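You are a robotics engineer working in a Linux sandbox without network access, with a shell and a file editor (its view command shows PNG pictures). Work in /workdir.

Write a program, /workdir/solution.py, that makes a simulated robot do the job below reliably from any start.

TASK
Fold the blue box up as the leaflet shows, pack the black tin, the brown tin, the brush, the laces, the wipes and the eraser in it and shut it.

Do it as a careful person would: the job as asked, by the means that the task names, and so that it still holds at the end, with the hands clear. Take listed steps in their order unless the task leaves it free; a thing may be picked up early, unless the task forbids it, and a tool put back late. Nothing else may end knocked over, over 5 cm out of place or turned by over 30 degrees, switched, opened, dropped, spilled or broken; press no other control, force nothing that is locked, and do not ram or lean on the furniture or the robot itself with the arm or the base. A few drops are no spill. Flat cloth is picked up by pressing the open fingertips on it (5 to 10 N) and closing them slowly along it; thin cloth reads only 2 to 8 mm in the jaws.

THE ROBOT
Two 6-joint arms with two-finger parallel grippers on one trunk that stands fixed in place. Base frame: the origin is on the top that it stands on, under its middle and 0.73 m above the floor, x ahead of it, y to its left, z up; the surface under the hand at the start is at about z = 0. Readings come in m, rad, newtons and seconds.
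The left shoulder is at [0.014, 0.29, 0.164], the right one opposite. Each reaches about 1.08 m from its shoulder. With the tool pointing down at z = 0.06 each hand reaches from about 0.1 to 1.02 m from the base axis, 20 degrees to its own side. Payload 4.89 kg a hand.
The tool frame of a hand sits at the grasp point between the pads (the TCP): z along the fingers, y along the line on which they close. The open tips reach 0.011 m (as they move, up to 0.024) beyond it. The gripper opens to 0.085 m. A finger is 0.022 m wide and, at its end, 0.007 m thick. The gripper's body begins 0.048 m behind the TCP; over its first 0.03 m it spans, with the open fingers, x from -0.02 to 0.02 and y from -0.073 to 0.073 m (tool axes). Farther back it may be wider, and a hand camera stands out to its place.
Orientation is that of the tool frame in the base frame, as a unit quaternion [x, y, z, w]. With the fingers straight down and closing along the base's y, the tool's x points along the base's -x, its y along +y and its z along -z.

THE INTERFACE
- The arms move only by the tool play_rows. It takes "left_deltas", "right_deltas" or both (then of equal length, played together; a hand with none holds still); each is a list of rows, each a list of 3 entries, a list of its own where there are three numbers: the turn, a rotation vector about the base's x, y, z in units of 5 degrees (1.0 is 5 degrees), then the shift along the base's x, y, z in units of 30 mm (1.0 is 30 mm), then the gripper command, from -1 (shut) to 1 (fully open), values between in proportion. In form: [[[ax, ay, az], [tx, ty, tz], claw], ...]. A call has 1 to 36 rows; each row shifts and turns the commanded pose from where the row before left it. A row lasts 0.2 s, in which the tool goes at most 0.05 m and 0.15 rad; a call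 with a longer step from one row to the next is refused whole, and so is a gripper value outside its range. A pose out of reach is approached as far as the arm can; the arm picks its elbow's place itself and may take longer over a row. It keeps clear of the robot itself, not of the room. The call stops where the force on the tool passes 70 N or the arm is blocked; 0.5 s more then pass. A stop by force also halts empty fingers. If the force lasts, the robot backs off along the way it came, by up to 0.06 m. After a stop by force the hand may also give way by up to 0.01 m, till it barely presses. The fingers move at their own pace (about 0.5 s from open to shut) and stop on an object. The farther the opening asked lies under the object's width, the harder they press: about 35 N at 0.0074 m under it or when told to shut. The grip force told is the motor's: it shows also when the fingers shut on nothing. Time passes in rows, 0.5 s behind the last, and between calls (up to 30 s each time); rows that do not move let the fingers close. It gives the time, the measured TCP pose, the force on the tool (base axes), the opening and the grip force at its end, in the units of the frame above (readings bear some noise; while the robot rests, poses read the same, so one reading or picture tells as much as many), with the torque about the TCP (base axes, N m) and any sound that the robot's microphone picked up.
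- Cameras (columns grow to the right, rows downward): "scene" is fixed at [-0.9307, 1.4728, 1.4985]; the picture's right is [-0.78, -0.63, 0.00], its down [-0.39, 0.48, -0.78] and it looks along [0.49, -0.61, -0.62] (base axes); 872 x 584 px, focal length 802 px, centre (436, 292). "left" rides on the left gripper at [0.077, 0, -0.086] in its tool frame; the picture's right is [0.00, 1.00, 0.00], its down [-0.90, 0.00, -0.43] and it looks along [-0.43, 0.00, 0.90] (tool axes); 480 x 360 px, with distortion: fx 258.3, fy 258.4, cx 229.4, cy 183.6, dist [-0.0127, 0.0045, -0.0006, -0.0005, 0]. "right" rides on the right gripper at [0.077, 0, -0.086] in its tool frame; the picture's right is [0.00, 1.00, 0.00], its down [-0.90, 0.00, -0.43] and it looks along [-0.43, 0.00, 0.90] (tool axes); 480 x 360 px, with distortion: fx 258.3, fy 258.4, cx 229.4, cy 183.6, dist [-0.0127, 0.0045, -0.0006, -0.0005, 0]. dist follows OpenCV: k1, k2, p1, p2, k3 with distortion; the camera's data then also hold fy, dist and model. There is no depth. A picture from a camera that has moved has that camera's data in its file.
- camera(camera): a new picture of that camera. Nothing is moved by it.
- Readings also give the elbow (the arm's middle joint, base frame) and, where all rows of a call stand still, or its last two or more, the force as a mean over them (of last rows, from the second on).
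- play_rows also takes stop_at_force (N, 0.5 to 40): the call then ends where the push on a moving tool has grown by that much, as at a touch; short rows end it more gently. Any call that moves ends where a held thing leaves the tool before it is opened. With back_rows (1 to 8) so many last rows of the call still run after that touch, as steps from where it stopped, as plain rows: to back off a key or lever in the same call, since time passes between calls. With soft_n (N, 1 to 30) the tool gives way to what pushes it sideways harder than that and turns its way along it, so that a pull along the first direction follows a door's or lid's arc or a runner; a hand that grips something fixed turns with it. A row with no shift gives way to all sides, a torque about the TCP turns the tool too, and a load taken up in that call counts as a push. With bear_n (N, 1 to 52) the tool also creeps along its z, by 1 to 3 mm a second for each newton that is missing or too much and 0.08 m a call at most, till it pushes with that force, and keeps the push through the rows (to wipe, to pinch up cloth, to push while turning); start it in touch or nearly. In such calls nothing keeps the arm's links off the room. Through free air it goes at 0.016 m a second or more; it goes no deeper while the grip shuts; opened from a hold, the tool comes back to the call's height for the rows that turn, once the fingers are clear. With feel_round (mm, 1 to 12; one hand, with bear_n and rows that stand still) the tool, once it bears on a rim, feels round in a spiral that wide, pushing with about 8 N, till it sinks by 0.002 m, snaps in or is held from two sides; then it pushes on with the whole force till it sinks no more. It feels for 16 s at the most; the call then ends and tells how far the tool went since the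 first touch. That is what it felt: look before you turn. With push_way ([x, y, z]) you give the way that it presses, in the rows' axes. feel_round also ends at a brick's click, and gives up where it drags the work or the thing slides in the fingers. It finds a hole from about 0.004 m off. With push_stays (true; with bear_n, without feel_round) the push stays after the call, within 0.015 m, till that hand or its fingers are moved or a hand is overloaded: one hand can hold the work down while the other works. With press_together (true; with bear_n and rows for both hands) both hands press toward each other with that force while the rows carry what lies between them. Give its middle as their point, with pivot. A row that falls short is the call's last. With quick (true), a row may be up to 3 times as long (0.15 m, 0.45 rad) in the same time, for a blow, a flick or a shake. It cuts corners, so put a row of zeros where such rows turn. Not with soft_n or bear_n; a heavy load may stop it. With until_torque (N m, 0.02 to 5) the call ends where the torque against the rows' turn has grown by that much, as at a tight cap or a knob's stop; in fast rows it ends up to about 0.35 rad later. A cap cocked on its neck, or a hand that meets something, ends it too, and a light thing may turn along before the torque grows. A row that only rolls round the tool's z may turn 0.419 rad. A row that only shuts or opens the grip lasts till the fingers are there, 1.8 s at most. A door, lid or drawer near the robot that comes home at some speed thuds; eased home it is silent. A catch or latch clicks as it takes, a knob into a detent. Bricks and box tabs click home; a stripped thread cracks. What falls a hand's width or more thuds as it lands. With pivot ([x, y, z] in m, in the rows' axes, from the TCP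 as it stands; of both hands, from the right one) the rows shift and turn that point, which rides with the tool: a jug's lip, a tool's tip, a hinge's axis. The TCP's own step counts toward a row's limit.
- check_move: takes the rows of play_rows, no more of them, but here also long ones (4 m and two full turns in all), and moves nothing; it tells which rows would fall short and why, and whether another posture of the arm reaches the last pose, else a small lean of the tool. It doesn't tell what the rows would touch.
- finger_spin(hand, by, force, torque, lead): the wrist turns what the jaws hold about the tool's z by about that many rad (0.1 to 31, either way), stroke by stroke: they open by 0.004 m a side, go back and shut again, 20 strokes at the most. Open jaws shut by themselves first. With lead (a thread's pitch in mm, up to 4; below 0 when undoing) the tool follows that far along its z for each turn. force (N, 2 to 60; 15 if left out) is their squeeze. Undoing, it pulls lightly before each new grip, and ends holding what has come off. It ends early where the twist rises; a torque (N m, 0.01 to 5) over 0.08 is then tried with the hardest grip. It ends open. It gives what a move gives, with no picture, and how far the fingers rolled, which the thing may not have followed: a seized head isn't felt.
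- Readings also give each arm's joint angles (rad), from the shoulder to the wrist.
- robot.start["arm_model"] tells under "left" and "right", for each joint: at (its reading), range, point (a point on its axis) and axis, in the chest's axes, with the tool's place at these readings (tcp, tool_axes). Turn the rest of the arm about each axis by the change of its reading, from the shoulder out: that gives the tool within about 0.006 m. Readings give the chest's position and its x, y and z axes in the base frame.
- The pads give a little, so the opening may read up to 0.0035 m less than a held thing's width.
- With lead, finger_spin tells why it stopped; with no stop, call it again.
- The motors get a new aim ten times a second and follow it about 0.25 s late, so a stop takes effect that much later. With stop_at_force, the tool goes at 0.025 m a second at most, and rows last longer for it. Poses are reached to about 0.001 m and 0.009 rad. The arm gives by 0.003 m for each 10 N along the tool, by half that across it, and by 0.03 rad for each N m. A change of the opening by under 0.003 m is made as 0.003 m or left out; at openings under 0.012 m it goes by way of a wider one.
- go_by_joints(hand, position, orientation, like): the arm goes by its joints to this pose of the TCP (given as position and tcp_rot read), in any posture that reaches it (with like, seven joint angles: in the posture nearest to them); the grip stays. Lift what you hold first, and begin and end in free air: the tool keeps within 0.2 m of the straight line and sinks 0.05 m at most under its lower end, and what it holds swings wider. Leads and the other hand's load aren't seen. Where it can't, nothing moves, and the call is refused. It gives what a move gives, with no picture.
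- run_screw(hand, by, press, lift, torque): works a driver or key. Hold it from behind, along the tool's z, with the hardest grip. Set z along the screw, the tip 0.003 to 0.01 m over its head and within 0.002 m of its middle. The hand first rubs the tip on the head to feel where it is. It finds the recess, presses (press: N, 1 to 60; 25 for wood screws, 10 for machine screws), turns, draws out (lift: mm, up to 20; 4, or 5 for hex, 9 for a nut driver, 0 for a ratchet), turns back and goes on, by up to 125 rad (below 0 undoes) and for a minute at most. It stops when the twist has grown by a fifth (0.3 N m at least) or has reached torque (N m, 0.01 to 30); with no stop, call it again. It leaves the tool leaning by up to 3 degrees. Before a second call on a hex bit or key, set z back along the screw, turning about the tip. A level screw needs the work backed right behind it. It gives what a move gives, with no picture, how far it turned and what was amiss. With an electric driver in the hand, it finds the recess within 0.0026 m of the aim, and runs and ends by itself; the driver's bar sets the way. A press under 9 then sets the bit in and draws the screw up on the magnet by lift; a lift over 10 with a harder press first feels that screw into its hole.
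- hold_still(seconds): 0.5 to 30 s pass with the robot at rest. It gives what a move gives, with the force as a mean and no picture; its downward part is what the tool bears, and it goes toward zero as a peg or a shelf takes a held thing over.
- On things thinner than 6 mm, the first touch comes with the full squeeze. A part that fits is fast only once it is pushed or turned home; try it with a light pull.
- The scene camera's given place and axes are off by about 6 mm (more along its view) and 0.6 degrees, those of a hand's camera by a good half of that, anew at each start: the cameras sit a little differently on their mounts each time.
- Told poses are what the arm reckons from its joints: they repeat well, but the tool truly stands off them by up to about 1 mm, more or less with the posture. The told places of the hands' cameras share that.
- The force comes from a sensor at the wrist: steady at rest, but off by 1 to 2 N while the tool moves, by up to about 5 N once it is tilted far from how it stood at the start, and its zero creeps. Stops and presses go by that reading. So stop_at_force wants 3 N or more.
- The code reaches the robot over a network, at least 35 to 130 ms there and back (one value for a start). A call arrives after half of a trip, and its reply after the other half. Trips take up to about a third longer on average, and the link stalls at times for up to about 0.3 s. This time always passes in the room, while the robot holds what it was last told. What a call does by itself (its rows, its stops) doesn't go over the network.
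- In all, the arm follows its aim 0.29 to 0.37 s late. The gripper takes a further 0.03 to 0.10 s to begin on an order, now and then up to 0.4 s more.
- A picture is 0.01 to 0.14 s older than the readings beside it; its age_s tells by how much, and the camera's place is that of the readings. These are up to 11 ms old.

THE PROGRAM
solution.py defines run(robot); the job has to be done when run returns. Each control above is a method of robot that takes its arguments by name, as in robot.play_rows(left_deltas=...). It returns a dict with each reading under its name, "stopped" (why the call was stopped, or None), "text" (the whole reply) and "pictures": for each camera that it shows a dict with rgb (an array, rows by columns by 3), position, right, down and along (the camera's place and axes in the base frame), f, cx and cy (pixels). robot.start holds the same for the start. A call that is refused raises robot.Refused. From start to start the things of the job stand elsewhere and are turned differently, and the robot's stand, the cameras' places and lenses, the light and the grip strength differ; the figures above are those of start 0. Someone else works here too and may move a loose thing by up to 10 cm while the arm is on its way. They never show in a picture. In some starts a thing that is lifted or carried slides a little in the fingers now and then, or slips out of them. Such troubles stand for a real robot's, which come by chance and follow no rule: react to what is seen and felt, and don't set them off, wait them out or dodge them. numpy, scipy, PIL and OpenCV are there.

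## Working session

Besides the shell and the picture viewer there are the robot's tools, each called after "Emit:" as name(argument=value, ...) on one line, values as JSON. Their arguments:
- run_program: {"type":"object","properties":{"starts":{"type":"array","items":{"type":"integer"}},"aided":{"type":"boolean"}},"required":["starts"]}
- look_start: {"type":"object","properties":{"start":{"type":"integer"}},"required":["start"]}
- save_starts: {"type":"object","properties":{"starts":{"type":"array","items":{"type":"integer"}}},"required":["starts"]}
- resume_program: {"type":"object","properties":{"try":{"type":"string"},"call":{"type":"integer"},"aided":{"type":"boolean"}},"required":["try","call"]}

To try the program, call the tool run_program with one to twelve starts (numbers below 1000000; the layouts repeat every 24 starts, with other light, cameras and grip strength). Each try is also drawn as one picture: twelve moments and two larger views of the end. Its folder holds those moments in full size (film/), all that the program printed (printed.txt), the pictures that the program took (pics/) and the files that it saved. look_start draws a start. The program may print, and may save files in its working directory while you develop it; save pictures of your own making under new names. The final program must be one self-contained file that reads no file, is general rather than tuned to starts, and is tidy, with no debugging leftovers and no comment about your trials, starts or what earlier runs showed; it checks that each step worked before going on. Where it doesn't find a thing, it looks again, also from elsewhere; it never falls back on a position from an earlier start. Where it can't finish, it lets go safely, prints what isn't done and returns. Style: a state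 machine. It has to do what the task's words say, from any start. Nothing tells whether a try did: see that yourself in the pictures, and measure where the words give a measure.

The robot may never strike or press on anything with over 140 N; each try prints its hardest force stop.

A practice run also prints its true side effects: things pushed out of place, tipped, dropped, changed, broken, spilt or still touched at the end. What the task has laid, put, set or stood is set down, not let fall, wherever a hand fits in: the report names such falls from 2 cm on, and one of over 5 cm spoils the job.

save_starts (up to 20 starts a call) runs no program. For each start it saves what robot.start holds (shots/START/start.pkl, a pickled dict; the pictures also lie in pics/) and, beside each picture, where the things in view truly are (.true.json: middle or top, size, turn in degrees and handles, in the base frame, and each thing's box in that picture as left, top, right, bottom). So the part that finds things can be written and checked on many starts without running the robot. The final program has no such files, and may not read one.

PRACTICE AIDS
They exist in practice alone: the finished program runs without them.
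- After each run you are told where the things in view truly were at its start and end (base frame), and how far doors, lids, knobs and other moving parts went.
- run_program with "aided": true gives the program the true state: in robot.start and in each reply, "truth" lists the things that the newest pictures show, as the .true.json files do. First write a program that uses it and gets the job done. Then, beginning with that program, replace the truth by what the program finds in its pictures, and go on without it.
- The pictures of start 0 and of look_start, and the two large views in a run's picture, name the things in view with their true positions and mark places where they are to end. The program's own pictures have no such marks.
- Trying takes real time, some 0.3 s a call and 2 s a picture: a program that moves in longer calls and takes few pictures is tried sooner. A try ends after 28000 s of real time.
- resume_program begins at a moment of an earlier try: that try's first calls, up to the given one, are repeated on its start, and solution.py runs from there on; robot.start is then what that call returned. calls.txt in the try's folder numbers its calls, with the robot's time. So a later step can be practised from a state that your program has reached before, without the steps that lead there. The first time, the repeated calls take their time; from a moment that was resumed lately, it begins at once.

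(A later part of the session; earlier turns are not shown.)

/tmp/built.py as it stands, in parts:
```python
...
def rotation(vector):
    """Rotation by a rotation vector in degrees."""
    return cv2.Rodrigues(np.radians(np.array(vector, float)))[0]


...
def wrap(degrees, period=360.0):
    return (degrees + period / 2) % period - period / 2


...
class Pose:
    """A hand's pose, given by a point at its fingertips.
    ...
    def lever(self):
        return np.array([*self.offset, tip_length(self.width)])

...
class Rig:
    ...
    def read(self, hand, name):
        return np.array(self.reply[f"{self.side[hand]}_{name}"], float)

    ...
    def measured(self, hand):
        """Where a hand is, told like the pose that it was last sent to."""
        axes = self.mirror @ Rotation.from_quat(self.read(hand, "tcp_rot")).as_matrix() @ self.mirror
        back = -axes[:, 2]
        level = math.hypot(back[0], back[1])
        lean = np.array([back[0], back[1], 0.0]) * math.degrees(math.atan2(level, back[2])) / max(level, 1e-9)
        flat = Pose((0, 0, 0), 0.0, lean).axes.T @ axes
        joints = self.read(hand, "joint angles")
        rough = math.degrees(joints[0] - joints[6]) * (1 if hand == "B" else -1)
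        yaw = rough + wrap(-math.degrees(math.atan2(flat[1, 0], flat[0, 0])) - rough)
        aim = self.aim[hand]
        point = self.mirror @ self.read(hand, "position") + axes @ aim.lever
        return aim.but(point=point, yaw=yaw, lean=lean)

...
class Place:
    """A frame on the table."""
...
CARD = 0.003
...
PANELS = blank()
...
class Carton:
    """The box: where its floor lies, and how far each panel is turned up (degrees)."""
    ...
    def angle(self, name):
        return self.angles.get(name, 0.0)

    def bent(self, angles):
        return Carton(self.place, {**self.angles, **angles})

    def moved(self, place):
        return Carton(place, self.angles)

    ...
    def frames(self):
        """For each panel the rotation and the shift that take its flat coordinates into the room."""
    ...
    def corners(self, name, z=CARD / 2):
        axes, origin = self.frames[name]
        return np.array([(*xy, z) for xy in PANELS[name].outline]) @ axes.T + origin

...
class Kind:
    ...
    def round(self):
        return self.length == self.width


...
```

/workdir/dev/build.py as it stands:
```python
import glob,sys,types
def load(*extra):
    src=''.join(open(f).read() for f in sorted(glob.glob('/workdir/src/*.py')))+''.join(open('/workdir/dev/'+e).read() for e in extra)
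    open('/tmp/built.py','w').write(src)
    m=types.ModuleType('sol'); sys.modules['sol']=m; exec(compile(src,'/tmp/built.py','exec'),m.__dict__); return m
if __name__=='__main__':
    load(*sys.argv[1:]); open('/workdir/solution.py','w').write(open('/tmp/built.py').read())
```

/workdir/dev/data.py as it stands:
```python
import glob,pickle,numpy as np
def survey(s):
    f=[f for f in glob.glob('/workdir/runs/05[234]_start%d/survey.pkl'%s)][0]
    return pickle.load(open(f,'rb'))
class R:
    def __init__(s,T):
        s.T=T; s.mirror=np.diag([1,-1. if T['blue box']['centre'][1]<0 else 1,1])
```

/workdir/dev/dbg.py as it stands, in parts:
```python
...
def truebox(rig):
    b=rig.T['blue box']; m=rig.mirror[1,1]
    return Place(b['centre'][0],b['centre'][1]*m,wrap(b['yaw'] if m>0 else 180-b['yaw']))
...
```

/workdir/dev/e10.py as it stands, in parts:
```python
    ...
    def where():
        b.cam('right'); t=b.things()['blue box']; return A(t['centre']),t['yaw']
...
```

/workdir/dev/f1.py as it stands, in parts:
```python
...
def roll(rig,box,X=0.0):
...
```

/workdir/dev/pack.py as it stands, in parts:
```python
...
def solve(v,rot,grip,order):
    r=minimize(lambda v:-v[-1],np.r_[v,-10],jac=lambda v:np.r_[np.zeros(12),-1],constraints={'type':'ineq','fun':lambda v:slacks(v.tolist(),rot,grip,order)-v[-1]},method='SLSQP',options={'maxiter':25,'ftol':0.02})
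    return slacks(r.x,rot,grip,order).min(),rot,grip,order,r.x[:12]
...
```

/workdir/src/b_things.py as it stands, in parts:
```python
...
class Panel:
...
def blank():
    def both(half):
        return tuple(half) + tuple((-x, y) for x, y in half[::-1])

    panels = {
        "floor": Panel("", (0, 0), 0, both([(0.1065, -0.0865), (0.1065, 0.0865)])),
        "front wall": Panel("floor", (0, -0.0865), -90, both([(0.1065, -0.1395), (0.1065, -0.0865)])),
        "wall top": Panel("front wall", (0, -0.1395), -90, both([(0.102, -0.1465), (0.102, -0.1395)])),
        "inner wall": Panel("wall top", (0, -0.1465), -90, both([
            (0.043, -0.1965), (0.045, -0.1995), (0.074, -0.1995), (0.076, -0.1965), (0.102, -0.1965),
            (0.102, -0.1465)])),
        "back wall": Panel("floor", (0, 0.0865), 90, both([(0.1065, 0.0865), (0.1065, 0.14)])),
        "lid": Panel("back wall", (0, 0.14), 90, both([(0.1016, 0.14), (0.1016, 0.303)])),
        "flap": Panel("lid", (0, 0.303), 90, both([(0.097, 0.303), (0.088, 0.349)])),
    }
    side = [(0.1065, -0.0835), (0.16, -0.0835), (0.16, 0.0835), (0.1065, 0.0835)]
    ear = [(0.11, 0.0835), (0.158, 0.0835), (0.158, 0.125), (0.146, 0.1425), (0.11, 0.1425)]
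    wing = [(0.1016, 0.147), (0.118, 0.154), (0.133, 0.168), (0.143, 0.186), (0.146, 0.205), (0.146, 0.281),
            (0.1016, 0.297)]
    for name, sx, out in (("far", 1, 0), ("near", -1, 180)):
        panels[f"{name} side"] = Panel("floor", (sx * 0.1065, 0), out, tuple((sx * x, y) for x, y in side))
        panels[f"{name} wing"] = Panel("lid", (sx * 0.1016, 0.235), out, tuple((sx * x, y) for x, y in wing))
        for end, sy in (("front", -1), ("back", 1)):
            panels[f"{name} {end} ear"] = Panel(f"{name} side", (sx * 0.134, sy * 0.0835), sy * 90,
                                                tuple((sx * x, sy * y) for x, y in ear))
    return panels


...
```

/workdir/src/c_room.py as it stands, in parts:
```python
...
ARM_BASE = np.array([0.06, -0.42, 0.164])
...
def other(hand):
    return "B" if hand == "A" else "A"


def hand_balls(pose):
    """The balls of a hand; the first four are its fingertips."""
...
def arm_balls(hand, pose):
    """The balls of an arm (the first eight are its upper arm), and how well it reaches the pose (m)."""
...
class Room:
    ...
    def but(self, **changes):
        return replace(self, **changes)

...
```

View /tmp/a.jpg

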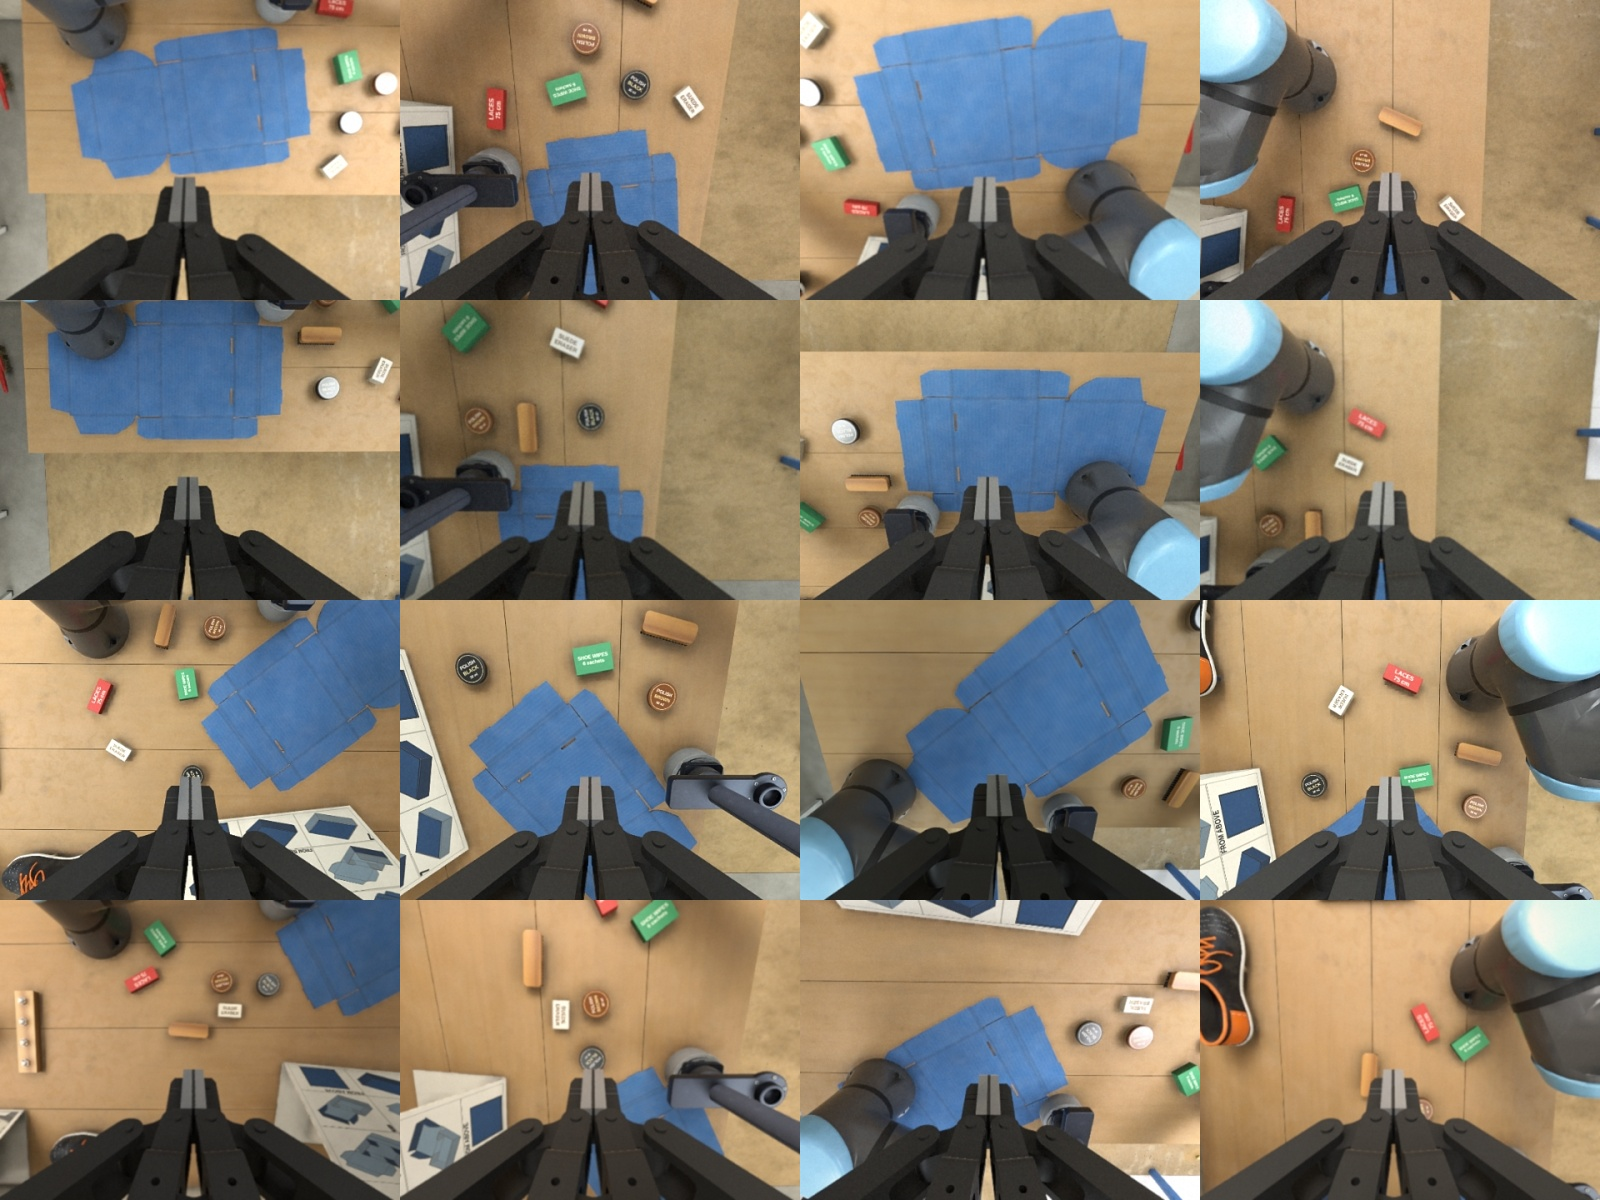

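```bash
cd /workdir
cat > src/e_sight.py <<'E'


# ---------------------------------------------------------------------------------------------
# Sight, with the two hand cameras.

def robot_balls(aim, hand):
    """Balls that cover what a hand's camera can see of the robot."""
    pose = aim[hand]
    half = pose.width / 2
    finger = [(s * (half + 0.006), h, 0.0135) for s in (-1, 1) for h in (0.008, 0.02, 0.032, 0.044)]
    finger += [(s * (a * half + b), h, r) for s in (-1, 1) for a, b, h, r in (
        (0.9, 0.018, 0.052, 0.018), (0.6, 0.033, 0.068, 0.019), (0.3, 0.046, 0.086, 0.021), (0.3, 0.016, 0.07, 0.02))]
    own = [(*(pose.tcp + pose.axes @ (0, y, pose.lever[2] - h)), r) for y, h, r in finger]
    fixed = [(ARM_BASE[0], s * ARM_BASE[1], z, r) for s in (-1, 1)
             for z, r in ((0.0, 0.079), (0.04, 0.075), (0.1, 0.07), (0.16, 0.07))]
    fixed += [(0, 0, 0.02, 0.056), (0, 0, 0.06, 0.04)] + [(x, 0, 0.1, 0.036) for x in np.arange(-0.11, 0.06, 0.027)]
    fixed += [(0, 0, z, 0.021) for z in np.arange(0.12, 0.5, 0.025)]
    arms = [arm_balls(h, aim[h])[0] + (0, 0, 0, 0.01) for h in "AB"]
    return np.concatenate([own, fixed, hand_balls(aim[other(hand)]), arms[0][:16], arms[1][:16],
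                           arms["AB".index(other(hand))][16:]])


class View:
    """A picture, and the place that it was taken from.

    mount is the camera's error on its mount: a shift (m) and a turn (degrees) in its own axes.
    """

    def __init__(self, picture, mirror, hand, mount, balls):
        self.hand, self.mount = hand, mount
        self.rgb = cv2.GaussianBlur(np.asarray(picture["rgb"], np.float32), (0, 0), 0.6)
        self.position = mirror @ picture["position"]
        self.axes = mirror @ np.array([picture["right"], picture["down"], picture["along"]]).T
        self.focal = np.array([picture["f"], picture.get("fy", picture["f"])])
        self.centre = np.array([picture["cx"], picture["cy"]])
        self.dist = picture.get("dist", np.zeros(5))
        self.clear = self.unhidden(balls)

    def unhidden(self, balls):
        rows, columns = self.rgb.shape[:2]
        pixels = np.stack(np.meshgrid(np.arange(1, columns, 3), np.arange(1, rows, 3)), axis=-1)
        rays = np.concatenate([(pixels - self.centre) / self.focal, np.ones((*pixels.shape[:2], 1))], axis=-1)
        rays /= np.linalg.norm(rays, axis=-1, keepdims=True)
        centres = (balls[:, :3] - self.position) @ self.axes
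        tangents = np.sqrt(np.maximum((centres ** 2).sum(axis=1) - balls[:, 3] ** 2, 1e-9))
        clear = (rays @ centres.T < tangents).all(axis=-1).astype(np.float32)
        clear = cv2.resize(clear, (columns, rows), interpolation=cv2.INTER_NEAREST)
        return cv2.erode(clear, np.ones((5, 5)), borderValue=0)

    def project(self, points):
        """Pixels of points; those behind the camera come to lie far outside the picture."""
        local = ((points - self.position) @ self.axes - self.mount[:3]) @ rotation(self.mount[3:])
        depth = np.maximum(local[..., 2], 1e-3)
        x, y = local[..., 0] / depth, local[..., 1] / depth
        k1, k2, p1, p2, k3 = self.dist
        r2 = np.minimum(x * x + y * y, 1.6)
        gain = 1 + r2 * (k1 + r2 * (k2 + r2 * k3))
        near = r2 < 1.6
        u = x * gain + near * (2 * p1 * x * y + p2 * (r2 + 2 * x * x))
        v = y * gain + near * (2 * p2 * x * y + p1 * (r2 + 2 * y * y))
        return np.clip(np.stack([u, v], axis=-1) * self.focal + self.centre, -2e4, 2e4)

    def cast(self, points, z=0.0):
        """Where points seem to lie on a level plane."""
        rays = points - self.position
        return self.position + rays * ((z - self.position[2]) / np.minimum(rays[..., 2:], -0.02))

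    @cached_property
    def blue(self):
        """From 0 to 1: how much each pixel looks like the box's card."""
        red, green, blue = cv2.split(self.rgb)
        return ramp((blue - red) / (blue + red + 12), 0.08, 0.2) * ramp((blue - green) / (blue + green + 12), 0.03, 0.09)


def ramp(value, low, high):
    return np.clip((value - low) / (high - low), 0, 1).astype(np.float32)


def sample(image, pixels):
    """An image's values at pixels (any shape with a last axis of two); 0 outside."""
    grid = np.asarray(pixels, np.float32)
    values = cv2.remap(image, grid if grid.ndim == 3 else grid[:, None], None, cv2.INTER_LINEAR)
    return values if grid.ndim == 3 else values[:, 0]


class Grid:
    """Square cells over a part of the table: x down the rows, y along the columns."""

    def __init__(self, low, high, cell):
        self.low, self.cell = np.array(low), cell
        self.xy = np.stack(np.meshgrid(*(np.arange(a, b, cell) for a, b in zip(low, high)), indexing="ij"), axis=-1)

    def points(self, z):
        return np.concatenate([self.xy, np.full((*self.xy.shape[:2], 1), z)], axis=-1)

    def stamp(self, polygons, radius):
        """A square image, of a radius in m, of polygons given about its middle."""
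        half = math.ceil(radius / self.cell)
        image = np.zeros((2 * half + 1, 2 * half + 1), np.uint8)
        for polygon in polygons:
            cv2.fillPoly(image, [np.int32(np.round((np.array(polygon)[:, 1::-1] / self.cell + half) * 16))], 1, shift=4)
        return image.astype(np.float32)

    def peak(self, score):
        index = np.unravel_index(np.argmax(score), score.shape)
        return float(score[index]), self.xy[index]


def match(image, stamp):
    return cv2.filter2D(image, -1, stamp, borderType=cv2.BORDER_CONSTANT)


def find_carton(views, carton, turns, reach):
    """Roughly where the box lies, within a reach of the given one and turned by one of the turns."""
    middle = np.array([carton.place.x, carton.place.y])
    grid = Grid(middle - reach - 0.42, middle + reach + 0.42, 0.006)
    signs = []
    for view in views:
        pixels = view.project(grid.points(CARD))
        signs.append((2 * sample(view.blue, pixels) - 1) * sample(view.clear, pixels))
    within = np.abs(grid.xy - middle).max(axis=-1) <= reach
    best = (-np.inf, None)
    for by in turns:
        turned = carton.moved(replace(carton.place, yaw=carton.place.yaw + by))
        score = 0.0
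        for view, sign in zip(views, signs):
            shape = grid.stamp([view.cast(turned.corners(name), CARD)[:, :2] - middle for name in PANELS], 0.42)
            score = score + match(sign, 2 * shape - cv2.dilate(shape, np.ones((9, 9))))
        value, (x, y) = grid.peak(np.where(within, score, -np.inf))
        best = max(best, (value, Place(x, y, turned.place.yaw)), key=lambda pair: pair[0])
    return carton.moved(best[1])


def silhouette(view, carton):
    """An image of the card's faces as a camera should see them, and each panel's face height."""
    image = np.zeros(view.clear.shape, np.uint8)
    faces = {}
    for name, (axes, origin) in carton.frames.items():
        faces[name] = CARD if (view.position - origin) @ axes[:, 2] > 0 else 0.0
        for z in {faces[name], CARD / 2}:
            cv2.fillPoly(image, [np.int32(np.round(view.project(carton.corners(name, z)) * 16))], 1, shift=4)
    return image.astype(np.float32), faces


def outline_marks(name, spacing=0.005):
    """Points along a panel's outline in its flat coordinates, and the outward normals there."""
    outline = np.array(PANELS[name].outline)
    following = np.roll(outline, -1, axis=0)
    sense = np.sign((outline[:, 0] * following[:, 1] - outline[:, 1] * following[:, 0]).sum())
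    marks = []
    for a, b in zip(outline, following):
        length = np.linalg.norm(b - a)
        if length > 0.012:
            normal = sense * np.array([b[1] - a[1], a[0] - b[0]]) / length
            marks += [(*(a + (b - a) * t / length), *normal)
                      for t in np.linspace(0.004, length - 0.004, round(length / spacing))]
    return np.array(marks)


MARKS = {name: outline_marks(name) for name in PANELS}


def mark_pixels(view, carton, faces, shift=(0.0, 0.0)):
    """Pixels of all outline marks, shifted along their normals and their tangents."""
    points = []
    for name, marks in MARKS.items():
        axes, origin = carton.frames[name]
        flat = marks[:, :2] + shift[0] * marks[:, 2:] + shift[1] * marks[:, :1:-1] * (-1, 1)
        points.append(np.c_[flat, np.full(len(flat), faces[name])] @ axes.T + origin)
    return view.project(np.concatenate(points))


def card_edges(view, carton, search):
    """Where the card's edge is seen, within search pixels of the marks on its silhouette.

    Gives the panels' faces, and for the marks: which were looked for, which were found, the edge's
    pixels and its normals.
    """
    image, faces = silhouette(view, carton)
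    pixels = mark_pixels(view, carton, faces)
    tangents = mark_pixels(view, carton, faces, (0.0, 0.001)) - pixels
    normals = tangents[:, ::-1] * (1, -1) / (np.linalg.norm(tangents, axis=1, keepdims=True) + 1e-9)
    normals *= np.sign(((mark_pixels(view, carton, faces, (0.001, 0.0)) - pixels) * normals).sum(axis=1))[:, None]
    offsets = np.arange(-search - 3, search + 3.1, 0.5)
    lines = pixels[:, None] + offsets[:, None] * normals[:, None]
    model = sample(image, lines)
    sought = ((sample(view.clear, lines).min(axis=1) > 0.5) & (model[:, (offsets > 2.4) & (offsets < 6)].max(axis=1) < 0.5)
              & (model[:, (offsets < -0.9) & (offsets > -4)].min(axis=1) > 0.5))
    tint, blue = sample(view.rgb[..., 2] - view.rgb[..., 0], lines), sample(view.blue, lines)
    fall = tint[:, 4:-8] - tint[:, 8:-4]
    edge = (blue[:, 2:-10] > 0.6) & (blue[:, 10:-2] < 0.3)
    at = np.clip(np.argmax(fall * edge / (1 + np.abs(offsets[6:-6]) / (2 * search)), axis=1), 1, fall.shape[1] - 2)
    every = np.arange(len(at))
    before, top, after = fall[every, at - 1], fall[every, at], fall[every, at + 1]
    fine = np.clip(0.5 * (before - after) / np.minimum(before - 2 * top + after, -1e-3), -1, 1)
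    found = sought & edge[every, at] & (top > 12)
    return faces, sought, found, pixels + (offsets[6 + at] + 0.5 * fine)[:, None] * normals, normals


def fit_carton(views, carton, loose=(), calibrate=False):
    """Fit the box's place, the loose panels' angles and, if asked, the cameras' mounts to the views.

    Gives the box and the share of its outline that is seen where it should be.
    """
    mounts = list({view.hand: view.mount for view in views}.values()) if calibrate else []
    start = np.r_[carton.place.x, carton.place.y, carton.place.yaw, [carton.angle(name) for name in loose],
                  *mounts]
    spread = np.r_[0.03, 0.03, 10.0, [3.0] * len(loose), ([0.003] * 3 + [0.35] * 3) * len(mounts)]

    def apply(values):
        for mount, part in zip(mounts, values[3 + len(loose):].reshape(-1, 6)):
            mount[:] = part
        return carton.moved(Place(*values[:3])).bent(dict(zip(loose, values[3:])))

    values = start.copy()
    for search in (12, 8, 5, 3, 3):
        edges = [card_edges(view, apply(values), search) for view in views]

        def misses(trial):
            model = apply(trial)
            return np.concatenate([((mark_pixels(view, model, faces) - seen) * normals).sum(axis=1)[found]
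                                   for view, (faces, _, found, seen, normals) in zip(views, edges)])

        miss = misses(values)
        slopes = np.array([(misses(values + 0.01 * row) - miss) / 0.01 for row in np.diag(spread)]).T
        step = np.zeros(len(values))
        for scale in np.geomspace(search, max(0.5, search / 6), 5):
            weights = 0.5 / (1 + ((miss + slopes @ step) / scale) ** 2) ** 2
            step = -np.linalg.solve(slopes.T * weights @ slopes + np.eye(len(values)),
                                    slopes.T * weights @ miss + (values - start) / spread)
        values = values + step * spread
    fitting = (np.abs(misses(values)) < 1.5).sum()
    return apply(values), fitting / max(40, sum(sought.sum() for _, sought, *_ in edges))
E
cat >> dev/data.py <<'E'
def views(S,s,mounts=None):
    """rebuild the survey's views (poses of the other hand are tracked roughly)"""
    from scipy.spatial.transform import Rotation
    out,T=survey(s); r=R(T); m=r.mirror
    mounts=mounts or {h:np.zeros(6) for h in 'AB'}
    def pose(o,hand):
        ax=m@Rotation.from_quat(o['rot']).as_matrix()@m; back=-ax[:,2]; lv=np.hypot(*back[:2])
        lean=np.array([back[0],back[1],0])*np.degrees(np.arctan2(lv,back[2]))/max(lv,1e-9)
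        fl=S.Pose((0,0,0),0,lean).axes.T@ax
        p=S.Pose((0,0,0),-np.degrees(np.arctan2(fl[1,0],fl[0,0])),lean,min(.085,o['width']))
        return p.but(point=m@o['pos']+ax@p.lever)
    hand=lambda o:'A' if (o['side']=='left')==(m[1,1]>0) else 'B'
    aim={hand(o):pose(o,hand(o)) for o in out[:2]}; vs=[]
    for i,o in enumerate(out):
        h=hand(o); aim[h]=pose(o,h)
        if i==6: aim['A']=S.Pose((.33,.42,.32),-45)
        v=S.View(o['pic'],m,h,mounts[h],S.robot_balls(aim,h)); v.tag=o['tag']; vs.append(v)
    return vs,r,mounts
E
cat > /tmp/v.py <<'E'
import sys,time; sys.path.insert(0,'/workdir/dev')
import build,data,numpy as np,cv2
S=build.load('dbg.py')
for s in map(int,sys.argv[1:]):
    t=time.time(); vs,r,mounts=data.views(S,s); t1=time.time()
    tb=S.truebox(r)
    c=S.find_carton(vs[:2],S.Carton(S.Place(.2,0,0)),range(0,360,4),.36); t2=time.time()
    c=c.moved(S.replace(c.place,yaw=S.wrap(c.place.yaw)))
    c2,q=S.fit_carton(vs[:8],c,calibrate=True); t3=time.time()
    e=lambda c:np.round([(c.place.x-tb.x)*1e3,(c.place.y-tb.y)*1e3,c.place.yaw-tb.yaw],1)
    single=np.array([e(S.fit_carton([v],c2)[0])-e(c2) for v in [vs[i] for i in (2,4,6,7)]])
    print(s,e(c),e(c2),'q%.2f'%q,*[np.round(m*[1e3,1e3,1e3,1,1,1],1) for m in mounts.values()],'single',np.abs(single).max(0),'t %.1f %.1f %.1f'%(t1-t,t2-t1,t3-t2))
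ims=[]
for v in vs[:9]:
    im=v.rgb[...,::-1].copy(); im[v.clear<.5]*=np.array([.6,.6,1.5]); im=np.uint8(np.clip(im,0,255))
    f,so,fo,seen,n=S.card_edges(v,c2,3); px=S.mark_pixels(v,c2,f)
    for p,a,b in zip(px,so,fo):
        if a: cv2.circle(im,tuple(np.int32(np.round(p))),1,(0,255,0) if b else (0,0,255),-1)
    ims.append(im)
cv2.imwrite('/tmp/a.jpg',np.vstack([np.hstack(ims[i:i+3]) for i in (0,3,6)]))
E
python /tmp/v.py 0 1 2 3 6 19
```

```text
0 [-5.  6. -1.] [ 0.9 -0.9  0. ] q0.99 [-3.6  1.7 -0.9 -0.1 -0.4  0.1] [ 1.  -0.4 -8.8 -0.1 -0.2  0. ] single [0.2 0.5 0.1] t 0.1 0.8 0.6
1 [-3.  4.  0.] [-0.4 -1.3  0.3] q0.99 [ 3.9  0.8  5.  -0.1  0.1 -0.2] [ 1.1  1.7 -5.3 -0.1 -0.  -0. ] single [0.2 1.5 0.1] t 0.1 0.8 0.5
2 [-5. -2.  0.] [-1.4 -0.2  0.4] q0.96 [ 1.   1.2 -3.7 -0.5  0.2 -0.1] [-1.9  3.3 -3.4  0.1  0.2 -0.1] single [1.  1.2 0.2] t 0.1 0.8 0.6
3 [0. 2. 0.] [-0.2 -0.5  0.1] q0.98 [-2.2 -0.5 -3.1 -0.1 -0.3 -0.1] [-0.1  0.9 -2.3  0.   0.   0. ] single [0.4 1.  0.2] t 0.1 0.7 0.5
6 [ 2. -1.  1.] [-1.3 -0.9 -0.6] q0.98 [-4.6  1.4 -0.7  0.1  0.3  0.1] [ 2.1 -2.4 -3.5 -0.2 -0.   0.1] single [0.6 1.1 0.1] t 0.1 0.8 0.5
19 [-3. -1.  0.] [-0.1 -1.5  0.5] q0.98 [ 0.7  1.7 -3.  -0.2  0.2 -0.1] [-1.1  3.4 -0.6 -0.3 -0.3  0. ] single [0.1 0.2 0.2] t 0.1 1.0 0.8
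```

View /tmp/a.jpg

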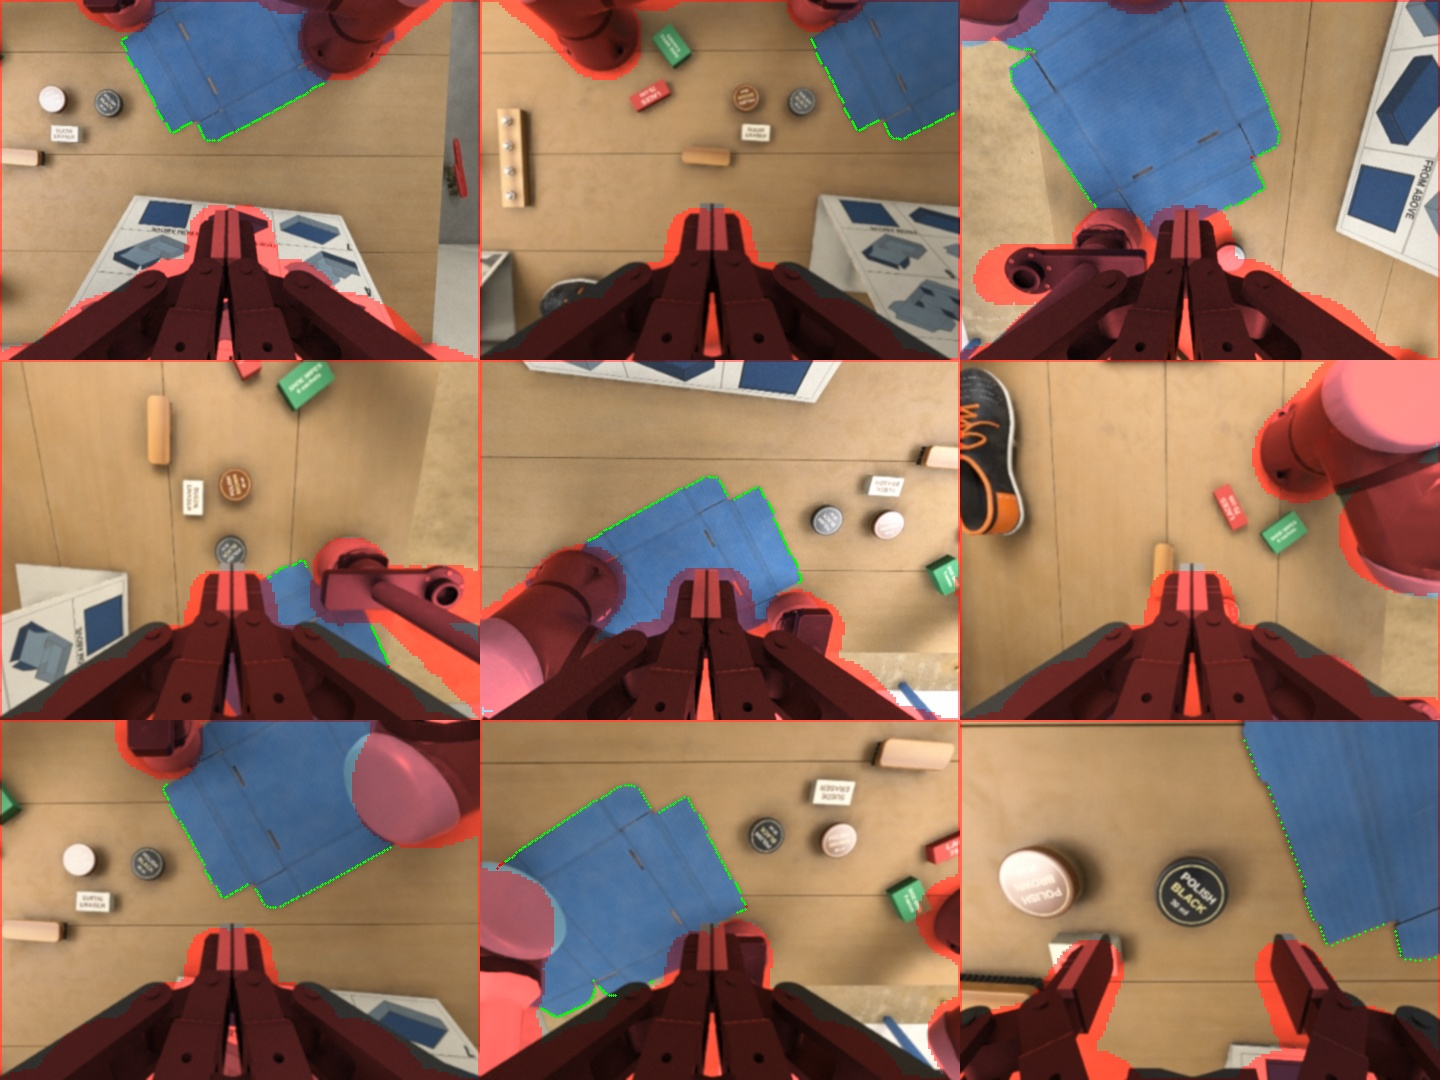

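```bash
cd /workdir && python - <<'E'
s=open('src/e_sight.py').read()
s=s.replace("for h in (0.008, 0.02, 0.032, 0.044)]","for h in (0.001, 0.01, 0.02, 0.032, 0.044)]")
s=s.replace("(0.9, 0.018, 0.052, 0.018), (0.6, 0.033, 0.068, 0.019), (0.3, 0.046, 0.086, 0.021), (0.3, 0.016, 0.07, 0.02))]","(0.9, 0.018, 0.052, 0.018), (0.7, 0.032, 0.064, 0.019), (0.5, 0.043, 0.075, 0.02), (0.3, 0.052, 0.087, 0.022),\n        (0.3, 0.016, 0.07, 0.02))]")
s=s.replace("arms = [arm_balls(h, aim[h])[0] + (0, 0, 0, 0.01) for h in \"AB\"]","arms = [arm_balls(h, aim[h])[0] + (0, 0, 0, 0.017) for h in \"AB\"]")
open('src/e_sight.py','w').write(s)
E
cat > /tmp/c.py <<'E'
import sys,time; sys.path.insert(0,'/workdir/dev')
import build,data,numpy as np,cv2
S=build.load('dbg.py')
# feature id per mark: symmetric edges share an id; two params per edge (offset, slope)
ids=[];ts=[];names={}
for n,m in S.MARKS.items():
    base=n.replace('far ','').replace('near ','').replace('front ear','ear').replace('back ear','ear')
    for x,y,nx,ny in m:
        sx=np.sign(x) or 1; sy=np.sign(y) if base in('ear',) else 1
        k=(base,round(nx*sx,2),round(ny*sy,2)+0.,round((x*nx+y*ny)*1e3,1))
        ids.append(names.setdefault(k,len(names))); ts.append(-abs(x)*ny*sy+y*sy*nx*sx)
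ids=np.array(ids); ts=np.array(ts); K=len(names)
for k in range(K): t=ts[ids==k]; ts[ids==k]=(t-t.mean())/(np.ptp(t)/2+1e-9)
H=np.zeros((2*K+1,2*K+1)); g=np.zeros(2*K+1); cnt=np.zeros(K)
for s in range(24):
    vs,r,mounts=data.views(S,s); tb=S.truebox(r)
    c,q=S.fit_carton(vs,S.Carton(tb),calibrate=True)
    v0=np.r_[c.place.x,c.place.y,c.place.yaw,mounts['A'],mounts['B']]
    pr=np.r_[tb.x,tb.y,tb.yaw,np.zeros(12)]; sp=np.r_[.0005,.0005,.3,([.003]*3+[.35]*3)*2]
    E=[S.card_edges(v,c,3) for v in vs]
    def mis(p,shift=(0,0)):
        mounts['A'][:]=p[3:9]; mounts['B'][:]=p[9:]; cc=S.Carton(S.Place(*p[:3]))
        return np.concatenate([((S.mark_pixels(v,cc,f,shift)-se)*n).sum(1)[fo] for v,(f,_,fo,se,n) in zip(vs,E)])
    m0=mis(v0); J=np.array([(mis(v0+.01*d)-m0)/.01 for d in np.diag(sp)]).T
    sc=mis(v0,(.001,0))-m0; idx=np.concatenate([np.flatnonzero(e[2]) for e in E])
    G=np.zeros((len(m0),2*K+1)); G[np.arange(len(m0)),ids[idx]]=sc; G[np.arange(len(m0)),K+ids[idx]]=sc*ts[idx]; G[:,-1]=1
    np.add.at(cnt,ids[idx],1)
    w=.5/(1+(m0/1.0)**2)**2
    A=J.T*w@J+np.eye(15); B=J.T*w@G; a=J.T*w@m0+(v0-pr)/sp
    H+=G.T*w@G-B.T@np.linalg.solve(A,B); g+=G.T*w@m0-B.T@np.linalg.solve(A,a)
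x=-np.linalg.solve(H+np.eye(2*K+1)*.2,g)
for k,i in names.items():
    if cnt[i]>30: print(k,int(cnt[i]),'off %.2f slope %.2f'%(x[i],x[K+i]))
print('bias px',x[-1])
E
python /tmp/c.py
```

```text
('inner wall', np.float64(0.0), np.float64(-1.0), np.float64(199.5)) 1803 off 0.69 slope -0.00
('inner wall', np.float64(0.0), np.float64(-1.0), np.float64(196.5)) 4192 off 0.70 slope 0.00
('inner wall', np.float64(1.0), np.float64(0.0), np.float64(102.0)) 2509 off 0.16 slope 0.92
('lid', np.float64(1.0), np.float64(0.0), np.float64(101.6)) 190 off 0.92 slope 0.14
('lid', np.float64(0.0), np.float64(1.0), np.float64(303.0)) 35 off 0.15 slope -0.15
('flap', np.float64(0.98), np.float64(0.19), np.float64(153.4)) 581 off -1.07 slope -1.10
('flap', np.float64(0.0), np.float64(1.0), np.float64(349.0)) 1108 off -0.98 slope 0.05
('side', np.float64(1.0), np.float64(0.0), np.float64(160.0)) 6882 off -0.48 slope 0.00
('wing', np.float64(0.39), np.float64(-0.92), np.float64(-95.3)) 200 off 1.32 slope 0.05
('wing', np.float64(0.68), np.float64(-0.73), np.float64(-32.1)) 474 off 0.46 slope -0.45
('wing', np.float64(0.87), np.float64(-0.49), np.float64(34.7)) 413 off -0.51 slope 0.15
('wing', np.float64(0.99), np.float64(-0.16), np.float64(112.2)) 357 off 0.90 slope 0.66
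('wing', np.float64(1.0), np.float64(0.0), np.float64(146.0)) 1182 off 0.60 slope -0.02
('wing', np.float64(0.34), np.float64(0.94), np.float64(313.9)) 626 off -0.78 slope 0.50
('ear', np.float64(1.0), np.float64(0.0), np.float64(158.0)) 3004 off -0.39 slope -0.03
('ear', np.float64(0.82), np.float64(0.57), np.float64(201.0)) 1397 off 0.16 slope 0.70
('ear', np.float64(-0.0), np.float64(1.0), np.float64(142.5)) 2548 off 0.41 slope -0.00
bias px 0.059300330827172815
```

```bash
cd /workdir && python - <<'E'
s=open('src/b_things.py').read()
s=s.replace("""            (0.043, -0.1965), (0.045, -0.1995), (0.074, -0.1995), (0.076, -0.1965), (0.102, -0.1965),
            (0.102, -0.1465)])),""","""            (0.043, -0.1972), (0.045, -0.2002), (0.074, -0.2002), (0.076, -0.1972), (0.101, -0.1972),
            (0.1032, -0.1465)])),""")
s=s.replace("both([(0.102, -0.1465), (0.102, -0.1395)])","both([(0.1032, -0.1465), (0.1032, -0.1395)])")
s=s.replace("both([(0.097, 0.303), (0.088, 0.349)])","both([(0.0973, 0.303), (0.0858, 0.348)])")
s=s.replace("(0.16, -0.0835), (0.16, 0.0835)","(0.1595, -0.0835), (0.1595, 0.0835)")
s=s.replace("(0.158, 0.0835), (0.158, 0.125), (0.146, 0.1425), (0.11, 0.1425)","(0.1576, 0.0835), (0.1576, 0.124), (0.1473, 0.1429), (0.11, 0.1429)")
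s=s.replace("""[(0.1016, 0.147), (0.118, 0.154), (0.133, 0.168), (0.143, 0.186), (0.146, 0.205), (0.146, 0.281),
            (0.1016, 0.297)]""","""[(0.1016, 0.1456), (0.1186, 0.1531), (0.1328, 0.1682), (0.143, 0.186), (0.1466, 0.201),
            (0.1466, 0.2793), (0.1016, 0.2968)]""")
open('src/b_things.py','w').write(s)
E
python /tmp/v.py $(seq 0 23) | cut -c1-150
```

```text
0 [ 1.  6. -1.] [ 1.2 -0.4  0.1] q1.00 [-3.2  1.6 -0.1 -0.1 -0.4  0. ] [ 0.5  0.2 -8.1  0.  -0.1  0. ] single [0.2 0.7 0. ] t 0.2 0.9 0.6
1 [-3.  4.  0.] [-0.5 -0.6  0.4] q1.00 [ 3.5  1.3  5.9 -0.   0.2 -0.2] [ 1.1  1.8 -4.7 -0.1 -0.  -0. ] single [0.1 0.6 0.1] t 0.1 0.8 0.5
2 [-5. -2.  0.] [-1.4  0.6  0.5] q1.00 [ 1.5  0.8 -3.  -0.5  0.2 -0. ] [-1.7  2.8 -2.9  0.1  0.2 -0.2] single [0.8 1.4 0.1] t 0.1 0.8 0.5
3 [0. 2. 0.] [0.1 0.  0.2] q1.00 [-1.6 -0.3 -2.4 -0.  -0.3 -0. ] [-0.6  1.7 -2.1  0.1  0.1  0. ] single [0.2 0.8 0.1] t 0.1 0.7 0.5
4 [ 0.  3. -2.] [ 0.5  2.1 -0.1] q1.00 [-1.8 -1.1 -4.7  0.2  0.3  0.1] [ 2.4 -0.1 -0.7 -0.2 -0.3 -0.2] single [0.3 0.3 0.1] t 0.1 0.7 0.5
5 [-3.  4. -1.] [-0.   0.3 -0.5] q1.00 [-4.2 -0.1 -4.1  0.  -0.1 -0. ] [ 1.8  1.3 -6.6 -0.2 -0.3  0. ] single [0.5 1.1 0.1] t 0.1 0.8 0.6
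6 [ 2. -1.  1.] [-1.1 -0.2 -0.5] q1.00 [-4.4  1.7 -0.1  0.1  0.2  0.1] [ 2.2 -1.7 -3.6 -0.1 -0.   0.1] single [1.  0.3 0.1] t 0.1 0.8 0.6
7 [-2.  4. -1.] [ 1.2 -1.6  0. ] q1.00 [ 0.5 -1.   5.1 -0.2 -0.2 -0.1] [ 0.5  1.9 -1.9 -0.4  0.2 -0.5] single [0.6 0.6 0. ] t 0.1 0.9 0.7
8 [-10.  -3.   0.] [ 0.3 -0.1 -0.6] q1.00 [ 1.2  4.2 -4.1 -0.2  0.   0.1] [ 1.6  4.4  0.3  0.  -0.   0.1] single [0.2 0.3 0. ] t 0.1 0.8 0.5
9 [-6.  2.  1.] [-0.4 -1.   0.2] q1.00 [-2.4 -0.8  3.  -0.2 -0.2 -0.3] [ 0.1  0.1 -2.1  0.1 -0.   0.4] single [0.2 1.  0.1] t 0.1 0.7 0.5
10 [-3.  1. -1.] [ 0.1 -0.4  0.2] q1.00 [ 1.3  1.2  1.1 -0.2 -0.2  0.3] [-0.8 -0.2 -1.   0.   0.2 -0.1] single [0.3 0.3 0.1] t 0.1 0.8 0.5
11 [1. 1. 0.] [-0.5 -1.2 -0.1] q1.00 [-0.8 -1.3 -0.2  0.1 -0.1 -0.1] [-3.1 -2.  -2.1  0.2 -0.1  0.4] single [0.2 0.3 0.1] t 0.1 0.8 0.5
12 [ 5.  0. -2.] [-0.7 -0.7 -0.2] q1.00 [-1.1 -3.2  5.8  0.2  0.   0.1] [-2.1 -0.7 -0.7  0.1  0.2  0.4] single [0.3 0.3 0.1] t 0.1 0.8 0.6
13 [ 1.  3. -2.] [0.9 0.9 0.1] q1.00 [ 0.8 -2.5  0.2  0.  -0.1 -0.2] [ 0.8 -2.  -4.3 -0.1  0.2 -0.3] single [0.7 0.2 0.1] t 0.1 0.8 0.5
14 [ 4. -4.  2.] [-0.2 -0.3  0.4] q1.00 [ 0.6 -2.7  6.8 -0.   0.3  0.2] [ 0.3 -3.3  0.1  0.6  0.1  0.2] single [0.4 0.4 0.1] t 0.1 0.7 0.5
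15 [-6. -6.  0.] [ 0.5 -0.2 -0.2] q0.99 [1.6 4.8 0.9 0.3 0.4 0.3] [-3.6  0.6  5.2 -0.2 -0.2  0.4] single [1.7 0.5 0.2] t 0.1 0.8 0.5
16 [-5. -4. -1.] [-0.2 -1.1 -0. ] q1.00 [ 2.1  0.1  1.4  0.1  0.3 -0.2] [ 1.  -0.3 -3.6 -0.2  0.1 -0.1] single [0.4 1.6 0.1] t 0.1 0.8 0.5
17 [1. 5. 0.] [ 0.2 -0.4  0.4] q1.00 [ 0.5  0.4 -5.   0.1 -0.1  0.3] [-0.6 -0.3  3.2 -0.  -0.   0.2] single [0.1 0.3 0.1] t 0.1 0.8 0.5
18 [ 0.  2. -1.] [-0.1  0.2  0.1] q1.00 [-2.   2.1  2.2 -0.  -0.   0.4] [ 1.8  1.3  2.7 -0.1  0.   0.1] single [0.8 0.8 0.1] t 0.1 0.8 0.5
19 [-9. -1.  0.] [-0.1 -0.7  0.5] q0.99 [ 1.3  1.4 -1.9 -0.2  0.2 -0.2] [-1.1  3.9 -0.1 -0.2 -0.3  0.1] single [0.1 0.2 0.1] t 0.1 0.7 0.5
20 [-6. -1. -1.] [ 0.6 -0.3  0.2] q1.00 [-0.7  3.1 -5.2 -0.3 -0.2  0. ] [ 0.7  2.   1.2  0.  -0.  -0.4] single [0.5 0.4 0.1] t 0.1 1.1 0.8
21 [-4.  5.  0.] [-0.5  1.   0.1] q1.00 [ 1.4  1.3  2.6  0.1  0.3 -0. ] [ 4.  -2.2  0.6 -0.1  0.2 -0.3] single [0.  0.6 0. ] t 0.1 1.1 0.6
22 [-4. -6.  1.] [0.1 0.1 0.2] q1.00 [ 5.3 -0.   5.1 -0.1  0.   0. ] [-3.2  2.1 -0.2 -0.3 -0.1  0.2] single [0.3 0.5 0.1] t 0.1 0.8 0.5
23 [ 3.  2. -2.] [-0.8 -0.6 -0.3] q1.00 [ 2.8 -1.8  5.7  0.2  0.  -0.1] [-1.4 -0.1 -4.8  0.   0.1  0.1] single [0.5 0.5 0.1] t 0.1 0.8 0.5
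```

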